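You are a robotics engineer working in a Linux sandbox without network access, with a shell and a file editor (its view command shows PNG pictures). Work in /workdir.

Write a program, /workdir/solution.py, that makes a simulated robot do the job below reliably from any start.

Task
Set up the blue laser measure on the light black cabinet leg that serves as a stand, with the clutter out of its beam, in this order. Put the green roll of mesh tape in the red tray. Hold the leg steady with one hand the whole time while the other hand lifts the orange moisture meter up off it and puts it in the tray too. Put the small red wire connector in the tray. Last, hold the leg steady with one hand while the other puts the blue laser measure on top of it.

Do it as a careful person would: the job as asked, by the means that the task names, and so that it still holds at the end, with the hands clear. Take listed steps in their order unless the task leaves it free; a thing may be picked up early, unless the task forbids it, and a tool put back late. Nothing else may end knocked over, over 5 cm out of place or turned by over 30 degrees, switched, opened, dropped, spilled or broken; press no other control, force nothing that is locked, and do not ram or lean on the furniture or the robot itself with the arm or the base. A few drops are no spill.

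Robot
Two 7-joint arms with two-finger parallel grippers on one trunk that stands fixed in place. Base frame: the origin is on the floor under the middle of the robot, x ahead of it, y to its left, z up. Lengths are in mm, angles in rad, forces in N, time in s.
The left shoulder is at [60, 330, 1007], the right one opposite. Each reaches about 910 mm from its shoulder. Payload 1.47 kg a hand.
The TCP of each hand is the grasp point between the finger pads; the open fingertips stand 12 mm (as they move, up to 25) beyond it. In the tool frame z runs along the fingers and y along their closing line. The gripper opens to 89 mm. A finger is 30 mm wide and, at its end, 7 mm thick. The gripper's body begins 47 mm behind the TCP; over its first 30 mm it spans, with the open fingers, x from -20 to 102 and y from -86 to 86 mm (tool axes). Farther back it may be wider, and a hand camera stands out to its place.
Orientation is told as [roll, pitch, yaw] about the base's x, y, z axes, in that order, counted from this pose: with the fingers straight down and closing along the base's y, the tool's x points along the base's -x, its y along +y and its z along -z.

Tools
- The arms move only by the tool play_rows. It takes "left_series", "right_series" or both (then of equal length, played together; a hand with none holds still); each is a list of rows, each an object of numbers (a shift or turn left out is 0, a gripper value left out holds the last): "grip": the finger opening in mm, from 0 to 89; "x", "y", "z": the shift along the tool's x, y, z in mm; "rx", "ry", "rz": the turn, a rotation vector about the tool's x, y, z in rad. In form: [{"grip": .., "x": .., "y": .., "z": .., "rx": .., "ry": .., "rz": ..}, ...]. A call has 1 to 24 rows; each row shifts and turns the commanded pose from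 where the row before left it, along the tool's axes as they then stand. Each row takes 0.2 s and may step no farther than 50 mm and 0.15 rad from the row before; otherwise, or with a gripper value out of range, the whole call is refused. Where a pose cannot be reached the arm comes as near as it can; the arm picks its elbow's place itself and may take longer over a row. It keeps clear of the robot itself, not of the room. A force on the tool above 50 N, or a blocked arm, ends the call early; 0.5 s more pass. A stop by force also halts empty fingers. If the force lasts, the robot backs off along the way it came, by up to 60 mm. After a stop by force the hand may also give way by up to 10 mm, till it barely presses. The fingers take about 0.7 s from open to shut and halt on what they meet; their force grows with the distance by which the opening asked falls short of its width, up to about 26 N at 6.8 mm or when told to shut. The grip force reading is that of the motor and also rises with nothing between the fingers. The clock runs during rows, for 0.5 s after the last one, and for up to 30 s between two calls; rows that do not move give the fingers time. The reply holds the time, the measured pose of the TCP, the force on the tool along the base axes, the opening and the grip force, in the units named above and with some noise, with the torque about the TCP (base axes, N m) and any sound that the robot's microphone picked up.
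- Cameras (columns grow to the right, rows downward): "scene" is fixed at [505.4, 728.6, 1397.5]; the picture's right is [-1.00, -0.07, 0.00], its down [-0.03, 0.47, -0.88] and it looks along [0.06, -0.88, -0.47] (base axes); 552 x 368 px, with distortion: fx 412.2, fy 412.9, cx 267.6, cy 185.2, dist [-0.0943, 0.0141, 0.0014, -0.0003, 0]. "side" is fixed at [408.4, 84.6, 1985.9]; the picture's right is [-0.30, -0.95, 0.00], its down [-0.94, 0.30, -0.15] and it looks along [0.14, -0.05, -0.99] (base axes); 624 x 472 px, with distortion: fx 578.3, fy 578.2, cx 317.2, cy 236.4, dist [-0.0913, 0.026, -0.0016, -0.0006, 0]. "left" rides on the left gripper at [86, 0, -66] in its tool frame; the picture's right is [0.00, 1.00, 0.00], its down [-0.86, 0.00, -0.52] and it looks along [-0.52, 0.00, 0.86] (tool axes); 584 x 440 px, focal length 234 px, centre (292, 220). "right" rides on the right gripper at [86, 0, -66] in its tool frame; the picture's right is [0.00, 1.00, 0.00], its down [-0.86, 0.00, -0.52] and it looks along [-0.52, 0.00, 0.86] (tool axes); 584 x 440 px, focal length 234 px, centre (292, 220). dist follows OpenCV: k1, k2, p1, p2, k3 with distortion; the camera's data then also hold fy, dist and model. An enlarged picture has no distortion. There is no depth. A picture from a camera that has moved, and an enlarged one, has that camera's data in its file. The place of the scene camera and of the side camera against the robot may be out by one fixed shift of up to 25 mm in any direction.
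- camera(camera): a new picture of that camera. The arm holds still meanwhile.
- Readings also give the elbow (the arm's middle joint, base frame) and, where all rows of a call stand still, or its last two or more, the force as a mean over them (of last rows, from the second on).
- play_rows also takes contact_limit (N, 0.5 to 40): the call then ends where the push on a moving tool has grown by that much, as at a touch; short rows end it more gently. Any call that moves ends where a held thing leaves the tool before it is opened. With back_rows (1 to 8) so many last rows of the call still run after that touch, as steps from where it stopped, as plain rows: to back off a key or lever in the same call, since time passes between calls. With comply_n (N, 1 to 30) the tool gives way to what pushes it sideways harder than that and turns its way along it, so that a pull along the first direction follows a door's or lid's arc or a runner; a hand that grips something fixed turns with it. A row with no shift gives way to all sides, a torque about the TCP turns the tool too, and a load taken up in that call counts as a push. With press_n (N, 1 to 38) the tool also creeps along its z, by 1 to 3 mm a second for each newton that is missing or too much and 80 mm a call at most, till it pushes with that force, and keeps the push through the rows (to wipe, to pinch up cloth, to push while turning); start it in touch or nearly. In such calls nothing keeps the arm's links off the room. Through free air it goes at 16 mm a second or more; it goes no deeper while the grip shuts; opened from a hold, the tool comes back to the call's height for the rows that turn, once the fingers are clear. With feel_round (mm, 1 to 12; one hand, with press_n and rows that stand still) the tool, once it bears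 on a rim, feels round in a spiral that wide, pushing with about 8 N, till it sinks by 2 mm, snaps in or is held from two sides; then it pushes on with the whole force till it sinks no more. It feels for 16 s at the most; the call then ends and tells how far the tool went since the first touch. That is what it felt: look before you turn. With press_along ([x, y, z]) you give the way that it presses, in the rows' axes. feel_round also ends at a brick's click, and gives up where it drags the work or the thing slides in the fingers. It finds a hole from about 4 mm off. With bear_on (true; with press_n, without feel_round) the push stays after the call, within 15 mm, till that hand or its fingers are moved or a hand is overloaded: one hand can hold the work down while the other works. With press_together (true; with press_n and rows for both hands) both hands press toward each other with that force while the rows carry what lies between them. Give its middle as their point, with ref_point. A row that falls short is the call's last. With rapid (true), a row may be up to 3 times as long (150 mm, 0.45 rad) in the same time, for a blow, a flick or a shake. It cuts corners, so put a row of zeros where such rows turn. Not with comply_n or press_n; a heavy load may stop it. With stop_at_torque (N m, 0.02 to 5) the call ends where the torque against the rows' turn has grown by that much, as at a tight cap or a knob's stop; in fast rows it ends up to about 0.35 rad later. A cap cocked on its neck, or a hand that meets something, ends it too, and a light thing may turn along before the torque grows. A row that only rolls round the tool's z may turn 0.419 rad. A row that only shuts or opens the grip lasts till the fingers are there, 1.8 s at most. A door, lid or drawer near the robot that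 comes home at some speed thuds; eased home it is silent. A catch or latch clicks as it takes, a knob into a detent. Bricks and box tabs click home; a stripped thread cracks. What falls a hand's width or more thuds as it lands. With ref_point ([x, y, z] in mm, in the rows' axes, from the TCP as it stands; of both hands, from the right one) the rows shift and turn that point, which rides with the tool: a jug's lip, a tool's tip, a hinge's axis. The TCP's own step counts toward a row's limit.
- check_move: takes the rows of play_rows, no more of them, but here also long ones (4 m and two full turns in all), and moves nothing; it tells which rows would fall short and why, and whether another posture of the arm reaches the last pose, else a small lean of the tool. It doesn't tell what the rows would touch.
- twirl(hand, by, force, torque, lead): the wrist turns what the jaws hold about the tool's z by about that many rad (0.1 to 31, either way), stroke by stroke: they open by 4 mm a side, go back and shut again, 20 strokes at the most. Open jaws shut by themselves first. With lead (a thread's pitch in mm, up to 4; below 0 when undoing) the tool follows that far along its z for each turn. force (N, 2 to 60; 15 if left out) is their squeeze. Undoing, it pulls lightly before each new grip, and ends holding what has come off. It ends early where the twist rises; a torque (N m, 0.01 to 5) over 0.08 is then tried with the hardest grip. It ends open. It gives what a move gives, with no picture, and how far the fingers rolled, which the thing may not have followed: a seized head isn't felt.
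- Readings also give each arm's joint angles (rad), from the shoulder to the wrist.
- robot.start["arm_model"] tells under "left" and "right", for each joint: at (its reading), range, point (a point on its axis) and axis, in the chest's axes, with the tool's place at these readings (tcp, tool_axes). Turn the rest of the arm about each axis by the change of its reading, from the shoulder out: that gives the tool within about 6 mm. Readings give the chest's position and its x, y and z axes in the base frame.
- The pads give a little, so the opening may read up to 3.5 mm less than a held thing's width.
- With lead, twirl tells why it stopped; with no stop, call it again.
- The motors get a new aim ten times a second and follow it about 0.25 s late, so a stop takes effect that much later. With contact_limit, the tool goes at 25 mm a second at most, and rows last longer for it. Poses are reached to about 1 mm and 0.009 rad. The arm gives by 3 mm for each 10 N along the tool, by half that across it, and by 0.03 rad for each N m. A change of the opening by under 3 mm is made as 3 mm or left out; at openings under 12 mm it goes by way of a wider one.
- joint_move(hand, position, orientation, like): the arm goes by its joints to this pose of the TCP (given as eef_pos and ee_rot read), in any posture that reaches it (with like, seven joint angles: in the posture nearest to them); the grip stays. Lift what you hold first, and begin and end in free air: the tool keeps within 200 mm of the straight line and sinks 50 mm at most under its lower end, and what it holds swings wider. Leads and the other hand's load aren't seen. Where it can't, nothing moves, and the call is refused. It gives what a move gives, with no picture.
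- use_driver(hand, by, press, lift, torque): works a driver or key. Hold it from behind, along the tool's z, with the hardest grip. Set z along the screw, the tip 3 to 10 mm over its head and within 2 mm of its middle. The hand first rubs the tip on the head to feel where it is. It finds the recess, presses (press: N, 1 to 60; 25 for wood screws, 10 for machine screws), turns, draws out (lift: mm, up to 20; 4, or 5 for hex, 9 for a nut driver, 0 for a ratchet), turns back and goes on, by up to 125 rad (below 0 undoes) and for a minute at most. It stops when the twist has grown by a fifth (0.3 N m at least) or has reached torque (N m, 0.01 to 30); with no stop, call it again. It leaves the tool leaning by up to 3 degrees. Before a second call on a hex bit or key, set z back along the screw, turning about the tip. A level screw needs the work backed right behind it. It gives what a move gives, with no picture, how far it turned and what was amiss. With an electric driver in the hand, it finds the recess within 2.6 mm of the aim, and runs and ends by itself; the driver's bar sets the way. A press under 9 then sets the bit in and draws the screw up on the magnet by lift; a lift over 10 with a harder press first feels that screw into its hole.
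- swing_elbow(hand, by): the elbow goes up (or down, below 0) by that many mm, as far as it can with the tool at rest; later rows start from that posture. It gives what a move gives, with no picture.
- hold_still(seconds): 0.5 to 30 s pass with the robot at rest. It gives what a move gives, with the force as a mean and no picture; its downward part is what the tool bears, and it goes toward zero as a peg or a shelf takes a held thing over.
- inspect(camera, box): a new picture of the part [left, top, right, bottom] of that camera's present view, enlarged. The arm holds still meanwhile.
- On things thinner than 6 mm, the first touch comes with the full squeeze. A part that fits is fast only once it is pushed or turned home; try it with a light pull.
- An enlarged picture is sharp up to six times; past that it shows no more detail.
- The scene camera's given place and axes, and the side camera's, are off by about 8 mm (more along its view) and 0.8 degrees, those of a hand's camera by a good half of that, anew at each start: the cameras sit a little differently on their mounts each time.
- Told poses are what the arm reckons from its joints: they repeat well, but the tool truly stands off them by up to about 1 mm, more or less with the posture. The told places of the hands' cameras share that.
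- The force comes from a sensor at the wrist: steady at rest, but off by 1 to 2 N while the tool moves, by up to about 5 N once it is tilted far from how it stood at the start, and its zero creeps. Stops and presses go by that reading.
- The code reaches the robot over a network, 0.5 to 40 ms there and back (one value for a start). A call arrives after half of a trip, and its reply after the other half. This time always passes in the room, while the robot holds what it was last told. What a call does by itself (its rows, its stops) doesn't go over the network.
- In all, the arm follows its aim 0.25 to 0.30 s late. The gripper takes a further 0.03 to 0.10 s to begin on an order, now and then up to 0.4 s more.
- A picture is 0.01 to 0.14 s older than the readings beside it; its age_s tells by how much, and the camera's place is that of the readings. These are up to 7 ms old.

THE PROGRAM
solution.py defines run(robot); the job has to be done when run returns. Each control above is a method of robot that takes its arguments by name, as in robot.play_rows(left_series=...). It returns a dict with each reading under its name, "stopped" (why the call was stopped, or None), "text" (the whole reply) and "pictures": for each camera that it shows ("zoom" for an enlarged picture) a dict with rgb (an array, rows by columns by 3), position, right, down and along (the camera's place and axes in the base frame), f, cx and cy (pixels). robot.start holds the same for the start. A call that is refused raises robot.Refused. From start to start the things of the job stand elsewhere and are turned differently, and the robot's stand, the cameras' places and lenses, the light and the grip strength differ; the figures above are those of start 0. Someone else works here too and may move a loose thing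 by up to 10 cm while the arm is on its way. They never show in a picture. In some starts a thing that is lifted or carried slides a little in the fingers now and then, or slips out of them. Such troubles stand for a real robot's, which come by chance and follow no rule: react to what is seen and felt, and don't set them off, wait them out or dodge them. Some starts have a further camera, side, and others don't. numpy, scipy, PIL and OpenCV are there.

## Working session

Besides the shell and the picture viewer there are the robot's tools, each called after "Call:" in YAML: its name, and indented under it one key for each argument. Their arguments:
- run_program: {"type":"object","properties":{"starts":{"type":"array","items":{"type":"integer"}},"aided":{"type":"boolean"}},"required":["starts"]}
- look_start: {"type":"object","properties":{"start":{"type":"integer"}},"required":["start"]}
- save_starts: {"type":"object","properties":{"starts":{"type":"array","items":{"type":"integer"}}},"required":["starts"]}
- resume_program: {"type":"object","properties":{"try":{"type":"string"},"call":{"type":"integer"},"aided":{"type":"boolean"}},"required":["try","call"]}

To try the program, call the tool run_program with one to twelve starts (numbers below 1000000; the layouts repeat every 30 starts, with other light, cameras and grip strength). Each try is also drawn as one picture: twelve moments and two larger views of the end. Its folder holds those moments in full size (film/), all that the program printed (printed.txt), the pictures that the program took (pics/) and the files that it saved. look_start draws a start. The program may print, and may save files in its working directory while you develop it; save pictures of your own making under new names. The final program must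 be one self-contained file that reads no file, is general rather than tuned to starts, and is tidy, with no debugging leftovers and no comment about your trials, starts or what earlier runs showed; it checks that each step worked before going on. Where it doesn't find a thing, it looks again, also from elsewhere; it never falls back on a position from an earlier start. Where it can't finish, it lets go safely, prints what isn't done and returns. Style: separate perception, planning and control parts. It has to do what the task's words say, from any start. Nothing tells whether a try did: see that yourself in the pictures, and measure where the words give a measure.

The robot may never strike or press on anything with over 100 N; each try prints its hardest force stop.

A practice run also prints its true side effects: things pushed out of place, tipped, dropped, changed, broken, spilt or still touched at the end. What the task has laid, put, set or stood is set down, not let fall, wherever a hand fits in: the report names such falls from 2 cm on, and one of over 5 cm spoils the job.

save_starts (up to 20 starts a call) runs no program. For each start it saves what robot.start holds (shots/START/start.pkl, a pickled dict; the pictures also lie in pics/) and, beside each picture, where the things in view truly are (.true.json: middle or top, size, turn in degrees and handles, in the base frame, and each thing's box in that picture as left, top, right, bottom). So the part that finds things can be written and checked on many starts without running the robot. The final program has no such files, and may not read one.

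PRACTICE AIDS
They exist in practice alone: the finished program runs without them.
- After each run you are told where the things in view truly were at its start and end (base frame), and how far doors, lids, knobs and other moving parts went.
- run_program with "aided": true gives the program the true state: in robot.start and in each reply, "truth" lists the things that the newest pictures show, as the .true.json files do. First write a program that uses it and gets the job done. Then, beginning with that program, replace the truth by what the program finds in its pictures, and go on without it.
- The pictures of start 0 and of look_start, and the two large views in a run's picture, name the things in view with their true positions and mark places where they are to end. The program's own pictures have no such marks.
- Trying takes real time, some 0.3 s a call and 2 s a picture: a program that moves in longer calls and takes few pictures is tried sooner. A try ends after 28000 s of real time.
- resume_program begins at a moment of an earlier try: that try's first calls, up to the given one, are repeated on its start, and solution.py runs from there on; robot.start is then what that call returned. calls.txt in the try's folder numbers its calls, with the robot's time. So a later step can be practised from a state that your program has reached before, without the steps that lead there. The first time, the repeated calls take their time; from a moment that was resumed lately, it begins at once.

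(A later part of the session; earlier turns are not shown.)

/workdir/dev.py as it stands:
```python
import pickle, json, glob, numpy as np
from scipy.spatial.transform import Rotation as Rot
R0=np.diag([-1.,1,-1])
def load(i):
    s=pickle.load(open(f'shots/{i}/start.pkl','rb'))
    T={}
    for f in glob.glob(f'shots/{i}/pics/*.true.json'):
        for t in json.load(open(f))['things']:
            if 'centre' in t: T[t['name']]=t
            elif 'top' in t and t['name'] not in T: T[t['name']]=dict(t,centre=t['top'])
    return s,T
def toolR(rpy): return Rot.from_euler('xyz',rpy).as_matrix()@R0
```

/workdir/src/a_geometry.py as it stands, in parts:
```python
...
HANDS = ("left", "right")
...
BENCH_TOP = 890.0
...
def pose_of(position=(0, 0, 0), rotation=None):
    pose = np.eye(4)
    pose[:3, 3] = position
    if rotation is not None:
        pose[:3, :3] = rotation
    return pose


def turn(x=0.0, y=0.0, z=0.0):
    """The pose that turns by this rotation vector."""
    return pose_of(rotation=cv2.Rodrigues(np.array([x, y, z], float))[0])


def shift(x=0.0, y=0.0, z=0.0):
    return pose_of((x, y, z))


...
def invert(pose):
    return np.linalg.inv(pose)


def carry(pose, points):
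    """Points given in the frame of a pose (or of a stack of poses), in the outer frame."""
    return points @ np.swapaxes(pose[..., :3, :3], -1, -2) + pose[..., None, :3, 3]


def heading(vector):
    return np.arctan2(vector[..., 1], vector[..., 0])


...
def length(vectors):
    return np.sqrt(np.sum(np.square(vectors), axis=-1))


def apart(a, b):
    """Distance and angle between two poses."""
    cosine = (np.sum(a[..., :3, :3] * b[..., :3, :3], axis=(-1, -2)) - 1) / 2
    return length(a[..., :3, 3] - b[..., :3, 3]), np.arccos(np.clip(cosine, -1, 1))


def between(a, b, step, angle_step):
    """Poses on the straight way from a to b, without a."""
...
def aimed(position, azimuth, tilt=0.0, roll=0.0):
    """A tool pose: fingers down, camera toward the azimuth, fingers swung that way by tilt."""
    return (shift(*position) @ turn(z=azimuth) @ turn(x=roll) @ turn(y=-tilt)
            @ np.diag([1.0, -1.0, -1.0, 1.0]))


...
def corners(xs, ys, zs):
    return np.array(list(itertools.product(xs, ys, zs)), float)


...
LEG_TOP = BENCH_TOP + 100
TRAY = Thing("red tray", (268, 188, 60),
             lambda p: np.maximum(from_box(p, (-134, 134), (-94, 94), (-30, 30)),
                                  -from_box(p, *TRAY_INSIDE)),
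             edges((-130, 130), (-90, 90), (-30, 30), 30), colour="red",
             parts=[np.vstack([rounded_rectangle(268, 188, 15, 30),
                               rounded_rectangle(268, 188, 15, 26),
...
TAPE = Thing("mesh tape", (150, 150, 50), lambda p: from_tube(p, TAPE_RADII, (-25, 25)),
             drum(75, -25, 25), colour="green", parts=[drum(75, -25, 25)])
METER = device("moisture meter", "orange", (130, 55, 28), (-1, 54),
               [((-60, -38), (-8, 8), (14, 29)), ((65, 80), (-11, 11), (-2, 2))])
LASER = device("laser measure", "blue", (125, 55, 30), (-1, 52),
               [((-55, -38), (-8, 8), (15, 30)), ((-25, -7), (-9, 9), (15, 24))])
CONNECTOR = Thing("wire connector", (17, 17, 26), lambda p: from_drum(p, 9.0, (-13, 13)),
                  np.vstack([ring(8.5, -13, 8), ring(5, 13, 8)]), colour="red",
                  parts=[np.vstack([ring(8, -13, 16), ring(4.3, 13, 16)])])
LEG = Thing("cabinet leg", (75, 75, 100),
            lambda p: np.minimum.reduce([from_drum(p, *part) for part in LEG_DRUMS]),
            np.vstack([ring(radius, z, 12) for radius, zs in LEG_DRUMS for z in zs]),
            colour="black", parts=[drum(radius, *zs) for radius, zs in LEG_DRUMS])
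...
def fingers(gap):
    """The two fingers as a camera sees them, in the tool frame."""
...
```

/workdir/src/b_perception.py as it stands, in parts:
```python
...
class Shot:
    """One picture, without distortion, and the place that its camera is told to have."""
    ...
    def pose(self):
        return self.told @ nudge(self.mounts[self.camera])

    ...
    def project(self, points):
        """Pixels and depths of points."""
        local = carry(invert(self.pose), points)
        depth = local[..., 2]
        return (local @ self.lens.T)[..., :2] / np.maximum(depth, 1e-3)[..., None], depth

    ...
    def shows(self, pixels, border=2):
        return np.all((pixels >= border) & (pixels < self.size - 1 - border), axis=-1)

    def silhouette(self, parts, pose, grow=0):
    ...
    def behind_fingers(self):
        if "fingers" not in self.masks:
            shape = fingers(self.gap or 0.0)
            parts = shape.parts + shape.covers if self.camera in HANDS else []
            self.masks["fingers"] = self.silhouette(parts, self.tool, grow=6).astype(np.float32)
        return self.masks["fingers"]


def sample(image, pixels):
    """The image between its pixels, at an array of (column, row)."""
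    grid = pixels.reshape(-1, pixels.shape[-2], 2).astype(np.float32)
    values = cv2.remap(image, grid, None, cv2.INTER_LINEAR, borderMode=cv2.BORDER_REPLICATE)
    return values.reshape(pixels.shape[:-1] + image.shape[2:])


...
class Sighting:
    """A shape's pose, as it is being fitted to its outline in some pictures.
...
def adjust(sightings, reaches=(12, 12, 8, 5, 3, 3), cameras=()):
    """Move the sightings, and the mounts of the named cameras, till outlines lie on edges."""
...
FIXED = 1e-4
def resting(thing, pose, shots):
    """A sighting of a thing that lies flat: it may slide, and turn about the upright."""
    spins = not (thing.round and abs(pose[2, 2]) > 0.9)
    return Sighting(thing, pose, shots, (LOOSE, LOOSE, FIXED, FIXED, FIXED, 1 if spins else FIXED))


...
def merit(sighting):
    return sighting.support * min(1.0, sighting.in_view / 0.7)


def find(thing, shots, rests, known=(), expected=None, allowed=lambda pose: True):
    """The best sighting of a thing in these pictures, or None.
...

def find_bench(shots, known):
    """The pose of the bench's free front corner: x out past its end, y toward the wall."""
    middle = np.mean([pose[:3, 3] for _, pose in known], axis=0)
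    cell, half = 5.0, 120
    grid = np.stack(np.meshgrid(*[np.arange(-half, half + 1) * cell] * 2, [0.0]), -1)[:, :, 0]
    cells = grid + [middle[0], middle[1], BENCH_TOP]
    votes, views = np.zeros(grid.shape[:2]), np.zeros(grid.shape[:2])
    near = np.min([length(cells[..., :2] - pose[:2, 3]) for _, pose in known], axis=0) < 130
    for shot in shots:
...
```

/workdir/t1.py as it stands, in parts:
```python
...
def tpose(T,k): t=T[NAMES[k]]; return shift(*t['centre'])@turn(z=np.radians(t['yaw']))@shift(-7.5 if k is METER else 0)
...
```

```bash
cd /workdir; python - <<'EOF'
s=open('/workdir/src/b_perception.py').read()
s=s[:s.index('def find_bench')]+'''def align_cameras(shots, known, free=True):
    """Correct the cameras' mounts on the things and the fingers; returns the things' poses."""
    cameras = tuple(sorted({shot.camera for shot in shots}))
    things = [resting(thing, pose, shots) for thing, pose in known]
    hands = [Sighting(fingers(shot.gap), shot.tool, [shot], [FIXED] * 6)
             for shot in shots if shot.camera in HANDS]
    plays = [sighting.play for sighting in things]
    for sighting in things:
        sighting.play = np.full(6, FIXED)
    adjust(things + hands, (24, 20, 16, 12), cameras)
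    for sighting, play in zip(things, plays):
        sighting.play = play if free else sighting.play
    adjust(things + hands, (12, 8, 8, 5, 3, 3), cameras)
    return things


def bench_map(shots, known, cells):
    """Mean brightness and warmth of bench cells over the pictures; nan where none shows them."""
    total, weights = np.zeros(cells.shape[:-1] + (2,)), np.zeros(cells.shape[:-1])
    for shot in shots:
        pixels, depth = shot.project(cells)
        hidden = shot.behind_fingers() + sum(shot.silhouette(t.parts, p, grow=3) for t, p in known)
        seen = shot.shows(pixels) & (depth > 50) & (sample(hidden, pixels) < 0.5)
        red, _, blue = np.moveaxis(np.log(sample(shot.rgb, pixels) + 0.04), -1, 0)
        weight = seen * (shot.lens[0, 0] / np.maximum(depth, 200)) ** 2
        total += weight[..., None] * np.stack([red, red - blue], axis=-1)
        weights += weight
    return (total / np.where(weights > 0, weights, np.nan)[..., None]).astype(np.float32)


def find_bench(shots, known):
    """The pose of the bench's free front corner: x out past its end, y toward the wall.

    The front edge is a dark band beside the wooden top; the bench ends where that band does.
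    """
    x, y, _ = np.mean([pose[:3, 3] for _, pose in known], axis=0)
    cell, half = 4.0, 150
    marks = np.arange(-half, half + 1) * cell
    grid = np.stack(np.meshgrid(marks, marks, [0.0]), axis=-1)[:, :, 0]
    top = bench_map(shots, known, grid + [x, y, BENCH_TOP])
    best = (-np.inf, None)
    for yaw in np.radians(np.arange(-165, -60, 1.0)):
        turned = sample(top, carry(turn(z=yaw), grid[:half])[..., :2] / cell + half)
        step = turned[4:] - turned[:-4]
        edge = np.minimum(np.clip(step[..., 0] / 0.6, 0, 1), np.clip(step[..., 1] / 0.2, 0, 1))
        runs = np.cumsum(np.nan_to_num(edge - 0.3) * (marks > -350), axis=1)
        runs = cv2.blur(runs, (1, 3))
        row, column = np.unravel_index(np.argmax(runs), runs.shape)
        if runs[row, column] > best[0]:
            corner = shift(marks[column], marks[row + 2] - 18)
            best = runs[row, column], shift(x, y, BENCH_TOP) @ turn(z=yaw) @ corner
    return best[1] if best[0] > 15 else None
'''
open('/workdir/src/b_perception.py','w').write(s)
EOF
cat > t2.py <<'EOF'
from t1 import *
out={}
for i in range(40):
  s,T=load(i); line=f'{i:2d}'
  for noside in (0,1):
    t0=time.time(); m={c:np.zeros(6) for c in s['pictures']}
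    shots=[Shot(c,p,m,s.get(c+'_finger_gap')) for c,p in s['pictures'].items() if not(noside and c=='side')]
    known=[]
    for k in (TRAY,TAPE,METER,LASER):
        f=[find(k,[sh],[(LEG_TOP if k is METER else BENCH_TOP,np.eye(4))]) for sh in shots]; f=[r for r in f if r]
        if f: known.append((k,max(f,key=lambda r:merit(r)+.3*(r.shots[0].camera!='scene')).pose))
    S=align_cameras(shots,known); known=[(r.shape,r.pose) for r in S]
    line+=' |'+' '.join('%.0f/%d'%(apart(r.pose,tpose(T,r.shape))[0],merit(r)*10) for r in S)
    B=find_bench(shots,known)
    if not noside: out[i]=B
    L=tpose(T,LEG); r=invert(L)@B
    line+=f' B {r[:2,3]} {np.degrees(heading(r[:,0])):.0f}'
  print(line,'%.1fs'%(time.time()-t0))
pickle.dump(out,open('bench.pkl','wb'))
EOF
python t2.py
```

```text
 0 |4/8 9/4 6/7 6/7 B [ 371. -213.] -0 |5/8 7/7 6/7 6/6 B [ 371. -214.] -0 0.5s
 1 |5/9 5/6 6/8 48/1 B [ 372. -133.] -0 |6/9 5/8 7/8 20/4 B [ 374. -133.] -0 0.5s
 2 |6/8 8/6 6/8 7/6 B [ 369. -152.] -0 |6/8 8/8 6/7 6/7 B [ 370. -152.] -0 0.5s
 3 |4/8 6/5 5/8 8/5 B [ 367. -149.] -0 |4/9 6/8 4/7 6/4 B [ 368. -145.] -0 0.5s
 4 |5/9 12/2 3/8 1/6 B [ 372. -218.] -0 |2/9 2/6 1/7 2/5 B [ 372. -216.] -0 0.5s
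 5 |3/9 4/5 3/8 3/7 B [ 181. -206.] -0 |3/8 5/8 3/7 3/7 B [ 182. -206.] -0 0.5s
 6 |7/8 6/7 6/8 5/7 B [ 372. -142.] -0 |6/8 6/9 6/8 5/6 B [ 372. -142.] -0 0.5s
 7 |27/9 9/6 5/6 8/5 B [ 378. -204.] -0 |27/9 9/9 5/5 8/5 B [ 382. -204.] -0 0.5s
 8 |3/9 5/6 4/8 7/6 B [ 372. -132.] -0 |4/9 5/9 5/7 8/5 B [ 371. -131.] -0 0.5s
 9 |2/9 2/6 2/7 4/6 B [ 369. -148.] -0 |2/8 4/8 4/3 36/3 B [ 366. -151.] -3 0.5s
10 |2/8 1/5 2/7 4/6 B [ 370. -143.] -0 |2/8 1/7 1/7 B [ 370. -149.] -1 0.5s
11 |6/8 7/8 7/6 8/5 B [ 133. -215.] -0 |7/8 8/8 8/5 9/4 B [ 132. -213.] -0 0.5s
12 |4/8 7/6 5/8 6/7 B [ 189. -196.] -0 |5/8 8/9 6/4 10/5 B [ 185. -195.] 2 0.5s
13 |3/8 2/6 0/8 2/6 B [ 171. -148.] -0 |3/8 2/7 1/7 2/5 B [ 171. -148.] -0 0.5s
14 |27/8 13/5 8/8 7/6 B [ 367. -147.] -0 |27/8 12/9 6/7 5/6 B [ 365. -149.] -0 0.5s
15 |4/8 2/6 3/8 2/7 B [ 373. -152.] -0 |2/8 1/8 1/7 1/5 B [ 370. -151.] -0 0.5s
16 |2/9 3/6 3/7 5/6 B [ 370. -196.] -0 |2/8 2/7 3/7 6/5 B [ 373. -196.] -0 0.5s
17 |2/8 3/5 1/8 2/6 B [ 369. -130.] -0 |1/8 5/8 2/7 5/6 B [ 149. -130.] -1 0.5s
18 |2/9 4/6 2/8 6/6 B [ 436. -143.] 0 |3/9 4/9 2/8 6/6 B [ 451. -143.] 0 0.5s
19 |4/8 6/5 3/8 6/6 B [ 376. -145.] -0 |4/9 6/7 3/7 5/5 B [ 376. -145.] -0 0.5s
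20 |4/8 4/5 4/8 7/7 B [ 369. -132.] -0 |4/8 4/9 39/2 7/7 B [ 368. -132.] -0 0.5s
21 |4/8 5/7 2/8 1/6 B [ 370. -125.] -0 |4/8 6/7 1/7 1/5 B [ 378. -125.] -0 0.5s
22 |4/9 5/7 5/7 7/5 B [ 372. -212.] -0 |3/9 5/9 4/6 7/4 B [ 375. -213.] -0 0.5s
23 |6/9 7/4 7/7 9/6 B [ 364. -195.] -0 |5/8 8/8 3/6 6/5 B [ 366. -195.] -0 0.4s
24 |8/8 12/5 8/7 12/6 B [ 374. -220.] -0 |10/8 14/6 9/5 14/5 B [ 375. -221.] -0 0.5s
25 |26/9 8/4 4/7 6/7 B [ 402. -224.] 0 |27/9 7/8 4/6 5/6 B [ 405. -224.] 0 0.4s
26 |4/7 4/6 3/8 1/6 B [ 375. -221.] -0 |5/8 5/7 4/7 B [ 375. -221.] -0 0.5s
27 |4/9 6/6 6/7 8/7 B [ 371. -224.] -0 |4/8 6/9 6/6 7/6 B [ 368. -224.] -0 0.4s
28 |3/8 3/6 2/8 1/7 B [ 149. -143.] 0 |5/9 5/7 5/8 3/6 B [ 147. -145.] 0 0.5s
29 |7/9 12/7 6/7 8/5 B [ 367. -147.] -0 |5/8 10/9 4/6 6/4 B [ 367. -149.] -0 0.5s
30 |5/8 7/5 6/7 7/6 B [ 372. -213.] -0 |5/8 8/7 6/6 7/5 B [ 380. -213.] -0 0.5s
31 |2/8 4/7 4/8 5/6 B [ 369. -132.] -0 |1/8 3/9 3/7 4/7 B [ 370. -133.] -0 0.4s
32 |1/8 3/6 2/8 4/6 B [ 369. -157.] -0 |1/8 3/8 2/7 5/5 B [ 369. -157.] -0 0.4s
33 |2/9 1/6 3/7 6/6 B [ 373. -152.] -0 |2/9 1/9 3/6 6/5 B [ 373. -152.] -0 0.4s
34 |2/9 2/6 4/7 7/6 B [ 369. -214.] -0 |2/9 2/6 3/7 5/5 B [ 366. -214.] -0 0.5s
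35 |9/9 12/4 9/8 9/6 B [ 179. -202.] -0 |7/8 9/8 4/4 1/4 B [ 183. -205.] -1 0.4s
36 |2/8 2/6 1/7 4/7 B [ 372. -147.] -0 |3/8 3/9 1/6 5/6 B [ 369. -151.] -1 0.4s
37 |1/8 1/6 1/8 6/6 B [ 372. -211.] -0 |2/8 2/9 2/7 2/6 B [ 374. -210.] -0 0.4s
38 |2/8 2/7 4/7 7/6 B [ 373. -138.] -0 |4/8 2/9 4/4 5/4 B [ 372. -145.] -1 0.5s
39 |2/9 4/6 3/7 6/6 B [ 368. -149.] -1 |2/9 4/8 3/7 7/6 B [ 367. -149.] -1 0.4s
```

```bash
cd /workdir; python - <<'EOF'
s=open('/workdir/src/b_perception.py').read()
s=s.replace('''            corner = shift(marks[column], marks[row + 2] - 18)
            best = runs[row, column], shift(x, y, BENCH_TOP) @ turn(z=yaw) @ corner
    return best[1] if best[0] > 15 else None
''','''            corner = shift(marks[column], marks[row + 2] - 18)
            best = runs[row, column], shift(x, y, BENCH_TOP) @ turn(z=yaw) @ corner
    if best[0] < 15:
        return None
    farthest = max(carry(invert(best[1]) @ pose, thing.skin)[:, 0].max() for thing, pose in known)
    return best[1] @ shift(max(0.0, farthest))
''')
s=s.replace("The front edge is a dark band beside the wooden top; the bench ends where that band does.","The front edge is a dark band beside the wooden top. The bench goes on as far as that\n    band does, or as far as things stand on it.")
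open('/workdir/src/b_perception.py','w').write(s)
EOF
python t2.py | awk '{for(i=1;i<=NF;i++) if($i=="B") printf "%s%s%s ", $(i+1),$(i+2),$(i+3); printf "| "}'; echo; python - <<'EOF'
import os; os.chdir('/workdir')
from t1 import *
B=pickle.load(open('bench.pkl','rb'))
print(B[25][:3,3], invert(B[25])@[735,100,0,1], invert(B[25])@[758,-270,0,1])
for i in range(30):
    s,T=load(i); Bi=invert(B[i]); f=lambda k:(Bi@tpose(T,k))
    g=lambda k:'%4.0f,%3.0f'%tuple(f(k)[:2,3]); y=lambda k:'%4.0f'%np.degrees(heading(f(k)[:,0]))
    print(i,'Lsh',(Bi@[60,330,0,1])[:2],'leg',g(LEG),'tray',g(TRAY),y(TRAY),'tape',g(TAPE),'conn',g(CONNECTOR),'laser',g(LASER),y(LASER),'R0',(Bi@np.r_[s['right_eef_pos'],1])[:3],'L0',(Bi@np.r_[s['left_eef_pos'],1])[:3])
EOF
```

```text
[371.-213.] [371.-214.] | [372.-133.] [374.-133.] | [369.-152.] [370.-152.] | [378.-149.] [378.-145.] | [400.-218.] [398.-216.] | [379.-206.] [379.-206.] | [372.-142.] [372.-142.] | [378.-204.] [382.-204.] | [372.-132.] [371.-131.] | [369.-148.] [366.-151.] | [370.-143.] [370.-149.] | [400.-215.] [399.-213.] | [383.-196.] [392.-187.] | [362.-148.] [362.-148.] | [398.-147.] [398.-149.] | [373.-152.] [370.-151.] | [401.-196.] [401.-196.] | [369.-130.] [340.-133.] | [436.-143.] [451.-143.] | [382.-145.] [382.-145.] | [369.-132.] [368.-132.] | [370.-125.] [378.-125.] | [372.-212.] [375.-213.] | [364.-195.] [366.-195.] | [374.-220.] [375.-221.] | [402.-224.] [405.-224.] | [375.-221.] [375.-221.] | [406.-224.] [407.-224.] | [372.-143.] [370.-145.] | [367.-147.] [367.-149.] | [372.-213.] [380.-213.] | [369.-132.] [370.-133.] | [369.-157.] [369.-157.] | [381.-152.] [381.-152.] | [396.-214.] [396.-214.] | [372.-202.] [373.-209.] | [372.-147.] [369.-151.] | [372.-211.] [374.-210.] | [373.-138.] [372.-145.] | [368.-149.] [367.-149.]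 | 
[ 532. -302.  890.] [-402.  203. -890.    1.] [ -32.  226. -890.    1.]
0 Lsh [ -97. -426.] leg -371,213 tray -121,213   90 tape  -82,481 conn -279,157 laser -492,134  126 R0 [358. 441. 315.] L0 [-171.  -61.  350.]
1 Lsh [-147. -423.] leg -372,133 tray -122,134   90 tape  -87,448 conn -305,173 laser -758,179 -104 R0 [-41. 121. 324.] L0 [-231.  -78.  352.]
2 Lsh [-145. -426.] leg -369,152 tray -119,152   90 tape -132,434 conn -399,243 laser -524, 93   48 R0 [302. 441. 291.] L0 [-238. -103.  356.]
3 Lsh [-104. -372.] leg -378,149 tray -112,166  -78 tape -101,511 conn -276,138 laser -651,178   61 R0 [322. 386. 371.] L0 [-197.  -51.  336.]
4 Lsh [-226. -468.] leg -400,218 tray -104,163   95 tape -182,390 conn -506,273 laser -677,313    4 R0 [-73.  95. 336.] L0 [-230. -122.  369.]
5 Lsh [-105. -423.] leg -379,206 tray  -97,142   92 tape -152,505 conn -177,321 laser -494,125  132 R0 [362. 444. 288.] L0 [-190.  -82.  366.]
6 Lsh [-148. -423.] leg -372,142 tray -122,142   90 tape  -94,450 conn -294,266 laser -625,122  133 R0 [-33. 125. 346.] L0 [-223.  -59.  347.]
7 Lsh [-154. -426.] leg -378,204 tray -128,204   90 tape -114,519 conn -271,149 laser -744,208   59 R0 [311. 334. 373.] L0 [-247. -104.  326.]
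8 Lsh [ -97. -425.] leg -372,132 tray -147,145   -6 tape -103,432 conn -377,246 laser -594,258  -21 R0 [ -5. 111. 342.] L0 [-195. -115.  305.]
9 Lsh [-145. -419.] leg -369,148 tray -120,148   90 tape -137,447 conn -239,211 laser -679,200  -24 R0 [305. 448. 297.] L0 [-153.  -80.  358.]
10 Lsh [ -96. -472.] leg -370,143 tray -121,144   90 tape  -75,421 conn -266,220 laser -616,195   12 R0 [ 62.  92. 362.] L0 [-184. -137.  304.]
11 Lsh [-175. -424.] leg -400,215 tray -124,109   -0 tape -181,371 conn -433,101 laser -655,188   -8 R0 [270. 336. 350.] L0 [-277. -130.  365.]
12 Lsh [-109. -377.] leg -383,196 tray  -96,150   87 tape -136,449 conn -427,119 laser -522,169  -52 R0 [-11. 163. 333.] L0 [-214.  -95.  373.]
13 Lsh [-188. -469.] leg -362,148 tray  -96,140   91 tape -151,393 conn -298, 55 laser -526,163 -102 R0 [295. 398. 287.] L0 [-260.  -97.  290.]
14 Lsh [-173. -481.] leg -398,147 tray -130,169  180 tape -119,513 conn -298,191 laser -531, 55   87 R0 [314. 386. 295.] L0 [-256. -133.  344.]
15 Lsh [-148. -468.] leg -373,152 tray -152,154   93 tape -141,437 conn -469,191 laser -607,150  -97 R0 [305. 399. 292.] L0 [-235. -129.  344.]
16 Lsh [-127. -374.] leg -401,196 tray -138,134    6 tape -171,346 conn -408, 79 laser -610,378 -171 R0 [-22. 169. 311.] L0 [-216.  -40.  338.]
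17 Lsh [-194. -471.] leg -369,130 tray -119,130   90 tape -152,514 conn -253, 79 laser -549,224  -68 R0 [304. 394. 312.] L0 [-271. -110.  293.]
18 Lsh [-266. -221.] leg -436,143 tray -186,140   90 tape -191,439 conn -305,163 laser -635,301  155 R0 [394.  46. 339.] L0 [-292.   15.  347.]
19 Lsh [-158. -425.] leg -382,145 tray -136,227   88 tape  -80,485 conn -427,227 laser -728, 80  -64 R0 [-30. 129. 369.] L0 [-241.  -78.  329.]
20 Lsh [-245. -526.] leg -369,132 tray -128,158 -101 tape  -98,479 conn -315,247 laser -759,182 -148 R0 [286. 336. 283.] L0 [-299. -124.  315.]
21 Lsh [-195. -471.] leg -370,125 tray -120,125   90 tape -100,418 conn -262,146 laser -460, 63  -88 R0 [  1. 103. 323.] L0 [-255.  -78.  286.]
22 Lsh [ -48. -426.] leg -372,212 tray -142,137  171 tape -113,472 conn -488,253 laser -562, 98   87 R0 [ 66. 121. 361.] L0 [-150. -135.  326.]
23 Lsh [  11. -375.] leg -364,195 tray -114,195   90 tape  -86,490 conn -243,217 laser -520,133  -86 R0 [405. 486. 256.] L0 [-89. -72. 332.]
24 Lsh [-200. -475.] leg -374,220 tray -125,134  -81 tape -153,508 conn -451,238 laser -628,290 -173 R0 [294. 284. 354.] L0 [-209. -138.  364.]
25 Lsh [-632. -472.] leg -402,224 tray -142,171 -102 tape -123,420 conn -507, 92 laser -592,356  -11 R0 [350. -69. 256.] L0 [-483. -184.  327.]
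26 Lsh [-101. -468.] leg -375,221 tray -132,135  -85 tape -148,418 conn -469,230 laser -614,237  104 R0 [ 47.  93. 374.] L0 [-178. -108.  359.]
27 Lsh [-182. -424.] leg -406,224 tray -138,182 -175 tape -143,526 conn -446,127 laser -749, 79   20 R0 [264. 442. 321.] L0 [-270.  -87.  343.]
28 Lsh [-252. -169.] leg -372,143 tray -122,143   90 tape  -77,368 conn -250,186 laser -613,272 -107 R0 [480. 115. 304.] L0 [-208.   40.  361.]
29 Lsh [ -93. -377.] leg -367,147 tray -147,121 -178 tape -104,502 conn -456,156 laser -538,183   70 R0 [ -2. 159. 344.] L0 [-195.  -83.  292.]
```

```bash
cd /workdir; cat > m5.py <<'EOF'
from t1 import *
D,cal=pickle.load(open('cal2.pkl','rb')); B=pickle.load(open('bench.pkl','rb'))
def shots_of(i,mounts):
    L=pickle.load(open(f'runs/005_start{i}/log.pkl','rb'))
    return [Shot(c,p,mounts,b[c+'_finger_gap']) for n,k,b,r in L for c,p in r.get('pictures',{}).items()]
# rays of image points in the plane across the bench (y,z): profile of brightness against elevation angle
ims=[]
for i,m,P in cal[:3]:
    s,T=load(i); sh=shots_of(i,m); m['scene']=np.zeros(6); m['side']=np.zeros(6)
    st=[Shot(c,p,m,s.get(c+'_finger_gap')) for c,p in s['pictures'].items()]
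    known=[(k,tpose(T,k)) for k in (TRAY,TAPE,METER,LASER)]; align_cameras([x for x in st if x.camera=='scene'],known,False)
    use=[sh[9],sh[10],[x for x in st if x.camera=='scene'][0],[x for x in st if x.camera=='left'][0]]
    row=[]
    for x in use:
        print(i,x.camera,(invert(B[i])@x.pose)[:3,3])
        X,Z=np.meshgrid(np.arange(-250,50,1.),np.arange(260,-60,-1.)); G=carry(B[i],np.stack([X,X*0+605,Z],-1))
        im=(sample(x.rgb,x.project(G)[0])[:,:,::-1]*255).astype('u1').copy()
        for z in range(0,260,50): cv2.line(im,(0,260-z),(25,260-z),(255,255,0),1)
        row.append(im)
    ims.append(np.hstack(row))
cv2.imwrite('v/a.png',np.vstack(ims))
EOF
python m5.py
```

```text
0 right [-78. 475. 293.]
0 right [ -8. 460. 293.]
0 scene [-695. -395.  500.]
0 left [-109. -120.  409.]
2 right [-133.  436.  294.]
2 right [-63. 422. 289.]
2 scene [-920. -204.  491.]
2 left [-180. -168.  426.]
3 right [-96. 501. 299.]
3 right [-20. 491. 296.]
3 scene [-372. -676.  382.]
3 left [-138. -112.  401.]
```

View /workdir/v/a.png

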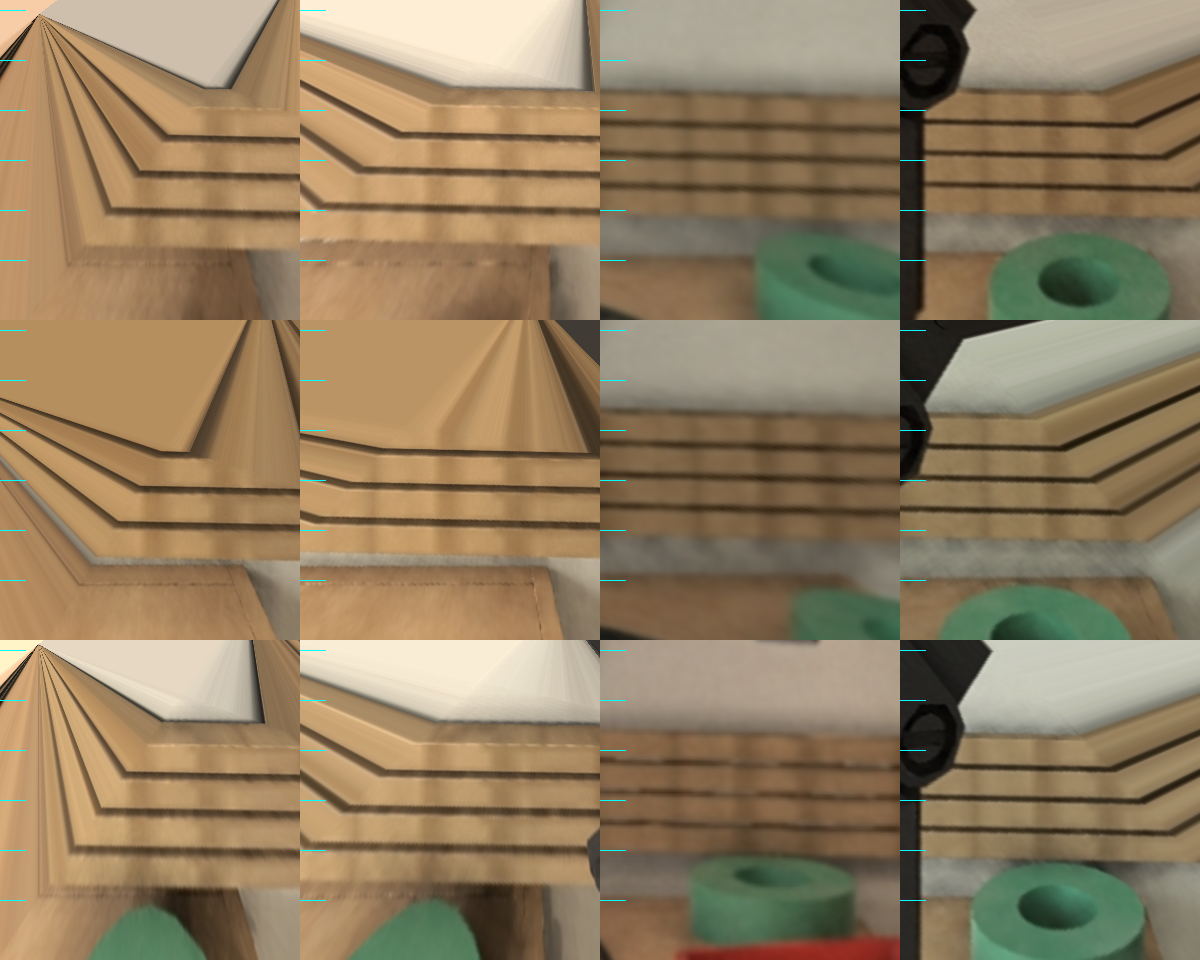

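```bash
cd /workdir; cat > src/c_arm.py <<'EOF'


# ======================================================================================
# Planning
# ======================================================================================

class Arm:
    """Kinematics of one arm; every method works on stacks of joint vectors."""

    LEAST_ELBOW_BEND = 0.66

    def __init__(self, model, chest):
        self.at = np.array(model["at"])
        self.low, self.high = np.array(model["range"]).T + [[0.12], [-0.12]]
        self.low[3] = self.LEAST_ELBOW_BEND
        self.points = carry(chest, np.array(model["point"]))
        self.axes = np.array(model["axis"]) @ chest[:3, :3].T
        self.axes /= length(self.axes)[:, None]
        self.cross = np.cross(np.eye(3), self.axes[:, None])
        axes = Rotation.from_matrix(np.array(model["tool_axes"]).T).as_matrix()
        self.tool_at = chest @ pose_of(model["tcp"], axes)
        self.shoulder = self.points[1]
        wrist_axis = self.axes[4]
        self.forearm_at = self.points[4] + wrist_axis * (
            (self.points[3] - self.points[4]) @ wrist_axis)

    def links(self, joints):
        """How each link has moved from the model's readings: (n, 7, 4, 4)."""
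        angles = (joints - self.at)[..., None, None]
        spins = (np.eye(3) + np.sin(angles) * self.cross
                 + (1 - np.cos(angles)) * (self.cross @ self.cross))
        moves = np.zeros(joints.shape + (4, 4))
        moves[..., :3, :3], moves[..., 3, 3] = spins, 1
        moves[..., :3, 3] = self.points - np.einsum("njab,jb->nja", spins, self.points)
        for joint in range(1, 7):
            moves[:, joint] = moves[:, joint - 1] @ moves[:, joint]
        return moves

    def pivots(self, moves):
        return np.einsum("njab,jb->nja", moves[..., :3, :3], self.points) + moves[..., :3, 3]

    def tool(self, joints):
        return self.links(joints)[:, 6] @ self.tool_at

    def solve(self, targets, joints, rounds=25):
        """Joint vectors near the given ones that reach the targets, and which of them do."""
        joints = np.array(joints, float)
        for remaining in range(rounds, -1, -1):
            moves = self.links(joints)
            tools = moves[:, 6] @ self.tool_at
            spin = Rotation.from_matrix(targets[:, :3, :3] @ tools[:, :3, :3].transpose(0, 2, 1))
            error = np.c_[(targets - tools)[:, :3, 3] / 400, spin.as_rotvec()]
            size = length(error)
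            if not remaining or size.max() < 5e-4:
                break
            axes = np.einsum("njab,jb->nja", moves[..., :3, :3], self.axes)
            sweep = np.cross(axes, tools[:, None, :3, 3] - self.pivots(moves)) / 400
            slopes = np.concatenate([sweep, axes], axis=2)
            normal = slopes.transpose(0, 2, 1) @ slopes + np.eye(6) * 4e-4
            error *= np.minimum(1, 0.5 / (size + 1e-9))[:, None]
            step = (slopes @ np.linalg.solve(normal, error[..., None]))[..., 0]
            step /= np.maximum(1, np.abs(step).max(axis=1, keepdims=True) / 0.5)
            joints = np.clip(joints + step, np.minimum(self.low, joints),
                             np.maximum(self.high, joints))
        return joints, size < 2.5e-3

    def in_range(self, targets):
        """A quick test that rules out most poses which are too far."""
        wrists = targets[..., :3, 3] - 247 * targets[..., :3, 2] - self.shoulder
        along = np.sum(wrists * targets[..., :3, 2], axis=-1)
        across = np.sqrt(np.maximum(np.sum(wrists ** 2, axis=-1) - along ** 2, 0))
        return np.hypot(along, across - 76) < 648

    def reach(self, targets, lean=0.0):
        """Joint vectors for the targets with the elbow up, or leaning to a side."""
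        wrists = targets[:, :3, 3] - 230 * targets[:, :3, 2] - self.shoulder
        stretch = np.clip((length(wrists) - 250) / 450, 0, 1)
        joints = np.zeros((len(targets), 7))
        joints[:, 0] = -heading(wrists) - lean * (1 - stretch)
        joints[:, 1], joints[:, 2] = -0.3 + 1.4 * stretch, lean
        joints[:, 3], joints[:, 5] = 2.3 - 1.4 * stretch, 1.1
        rest = self.tool(joints)
        facing = np.einsum("nab,na->nb", rest[:, :3, :3], targets[:, :3, 0])
        roll = heading(facing) * np.sign(self.axes[6] @ self.tool_at[:3, 2])
        joints[:, 6] = np.clip(roll, self.low[6], self.high[6])
        return self.solve(targets, joints)

    def follow(self, joints, poses):
        """The joints along a row of tool poses, or None where the arm can't follow."""
        path = []
        for pose in poses:
            step, reached = self.solve(pose[None], joints[None], rounds=8)
            if not reached[0] or np.abs(step[0] - joints).max() > 0.7:
                return None
            joints = step[0]
            path.append(joints)
        return np.array(path)

    def balls(self, joints):
        """Balls round the upper arm, the forearm and the wrist: (n, count, 4)."""
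        moves = self.links(joints)
        _, _, upper, elbow, wrist, _, _ = self.pivots(moves).transpose(1, 0, 2)
        forearm = (carry(moves[:, 3], self.forearm_at[None])[:, 0] + elbow) / 2
        middles = [self.shoulder + share * (upper - self.shoulder) for share in (0.3, 0.6, 0.9)]
        middles += [elbow] + [forearm + share * (wrist - forearm) for share in np.arange(6) / 5]
        radii = np.broadcast_to([60, 60, 65, 75, 65, 62, 56, 52, 52, 55], (len(joints), 10))
        return np.concatenate([np.stack(middles, axis=1), radii[..., None]], axis=2)

    def column(self):
        return balls(self.shoulder + corners((0,), (0,), (-240, -160, -80, 0)), 72)

    def strain(self, joints):
        """A cost for postures near joint limits, a stretched elbow or a straight wrist."""
        room = np.minimum(joints - self.low, self.high - joints)
        return (np.sum(np.maximum(0, 1 - room / 0.35) ** 2, axis=1)
                + 0.05 * np.sum(joints[:, (2, 4, 6)] ** 2, axis=1)
                + 0.3 * np.maximum(0, 1 - np.abs(joints[:, 5]) / 0.4))
EOF
cat > t3.py <<'EOF'
from t1 import *
exec(open('src/c_arm.py').read())
from dev import toolR
np.set_printoptions(precision=2)
for i in (0,9):
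    s,T=load(i); chest=pose_of(s['chest position'],np.array(s['chest axes']).T)
    A={h:Arm(s['arm_model'][h],chest) for h in HANDS}
    L=pickle.load(open(f'runs/005_start{i}/log.pkl','rb'))
    for n,k,b,r in L:
        for h in HANDS:
            if h+'_series' in k or k.get('hand')==h:
                q=np.array(r[h+'_joint angles']); P=pose_of(r[h+'_eef_pos'],toolR(r[h+'_ee_rot'])); F=A[h].tool(q[None])[0]
                q0=np.array(b[h+'_joint angles']); P0=A[h].tool(q0[None])[0]
                f=A[h].follow(q0,between(P0,P,40,.13)) if n=='play_rows' else None
                q2,ok=A[h].reach(P[None])
                print(h[0],n[:5],(F-P)[:3,3],'%.3f'%apart(F,P)[1],q,'follow',None if f is None else abs(f[-1]-q).max().round(2),'reach',ok[0],abs(q2[0]-q).max().round(2))
    break
rng=np.random.default_rng(0); a=A['left']
P=np.array([aimed(a.shoulder*[1,1,0]+[r*np.cos(t),r*np.sin(t),z],t+d,ti) for r,t,z,d,ti in rng.uniform([300,-1.2,900,-2.6,0],[900,.6,1050,2.6,1.2],(2000,5))])
t0=time.time(); q,ok=a.reach(P); print(time.time()-t0, ok.sum(), a.in_range(P).sum(), (ok&~a.in_range(P)).sum())
ok2=ok|a.reach(P,.9)[1]|a.reach(P,-.9)[1]; print(ok2.sum())
EOF
python t3.py
```

```text
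l play_ [-0.04  0.01  0.39] 0.001 [ 0.85 -0.35 -0.21  1.91 -0.07  1.57 -2.49] follow 0.01 reach True 0.27
l joint [0.09 0.44 0.96] 0.003 [ 0.03 -0.7   0.06  2.29  0.01  1.25  0.08] follow None reach True 0.09
r play_ [0.15 0.1  0.12] 0.001 [-0.8  -0.24  0.04  1.82  0.01  1.56  2.38] follow 0.01 reach False 5.31
r joint [-0.36 -0.21  0.19] 0.002 [ 0.04 -0.7   0.05  2.29  0.01  1.25  0.08] follow None reach True 0.08
l play_ [-0.25 -0.16 -0.23] 0.001 [ 0.07  0.07  0.11  1.77 -0.01  0.89  0.01] follow 0.0 reach True 0.11
l play_ [ 0.02 -0.08  0.27] 0.002 [ 0.16 -0.06  0.25  2.   -0.67  0.75  1.13] follow 0.01 reach True 0.43
l play_ [0.27 0.05 0.46] 0.003 [ 0.18  0.07  0.21  1.7  -0.02  0.93  0.02] follow 0.0 reach True 0.21
l play_ [0.15 0.22 1.07] 0.002 [ 0.28 -0.04  0.33  1.99 -0.7   0.74  1.16] follow 0.0 reach True 0.53
l play_ [0.4  0.21 0.47] 0.002 [ 0.26  0.03  0.23  1.73 -0.    1.14 -0.  ] follow 0.01 reach True 0.22
l play_ [-0.03  0.33 -0.86] 0.003 [ 0.28 -0.2   0.4   2.08 -0.36  0.86  0.89] follow 0.01 reach True 0.54
l play_ [-0.12  0.09  0.27] 0.001 [ 0.4   0.04  0.36  1.71 -0.01  1.08  0.01] follow 0.01 reach True 0.35
l play_ [-0.3  -0.12  0.7 ] 0.002 [ 0.42 -0.17  0.53  2.06 -0.44  0.8   0.96] follow 0.0 reach True 0.7
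l play_ [-0.6  -0.32  0.5 ] 0.001 [ 0.42 -0.17  0.53  2.06 -0.44  0.8   0.96] follow 0.0 reach True 0.7
l play_ [0.21 0.4  0.57] 0.002 [ 0.42 -0.17  0.53  2.06 -0.44  0.8   0.96] follow 0.0 reach True 0.7
l play_ [-0.43 -0.01 -0.33] 0.002 [ 0.34 -0.69 -0.14  2.28 -0.16  1.26  0.24] follow 0.01 reach True 0.21
r play_ [-0.12  0.28  0.12] 0.001 [ 0.01  0.03  0.    1.72 -0.01  1.1   0.01] follow 0.0 reach True 0.01
r play_ [0.25 0.33 0.02] 0.002 [-0.03 -0.15 -0.18  2.06  0.49  0.82 -0.98] follow 0.01 reach True 0.02
r play_ [0.01 0.17 1.17] 0.002 [ 0.06 -0.24  0.16  1.98  0.12  1.13 -0.27] follow 0.0 reach True 0.07
r play_ [-0.35 -0.01  0.05] 0.002 [ 0.19 -0.41  0.02  2.24  0.36  1.   -0.88] follow 0.0 reach True 0.23
r play_ [0.2  0.22 0.79] 0.002 [ 0.2  -0.26  0.15  2.15  0.32  0.81 -0.59] follow 0.01 reach True 0.24
r play_ [-0.22  0.21 -0.3 ] 0.002 [ 0.26  0.1   0.06  1.87  0.95  0.68 -1.36] follow 0.02 reach True 0.37
r play_ [-0.05 -0.31  0.74] 0.002 [ 0.26  0.11  0.06  1.87  0.95  0.69 -1.36] follow 0.0 reach True 0.37
r play_ [ 0.05 -0.31  0.84] 0.001 [ 0.26  0.11  0.06  1.87  0.95  0.69 -1.36] follow 0.0 reach True 0.37
r play_ [-0.01  0.27 -0.15] 0.003 [-0.14 -0.72  0.17  2.3   0.11  1.25 -0.01] follow 0.01 reach True 0.11
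0.3350076675415039 1304 1354 0
1317
```

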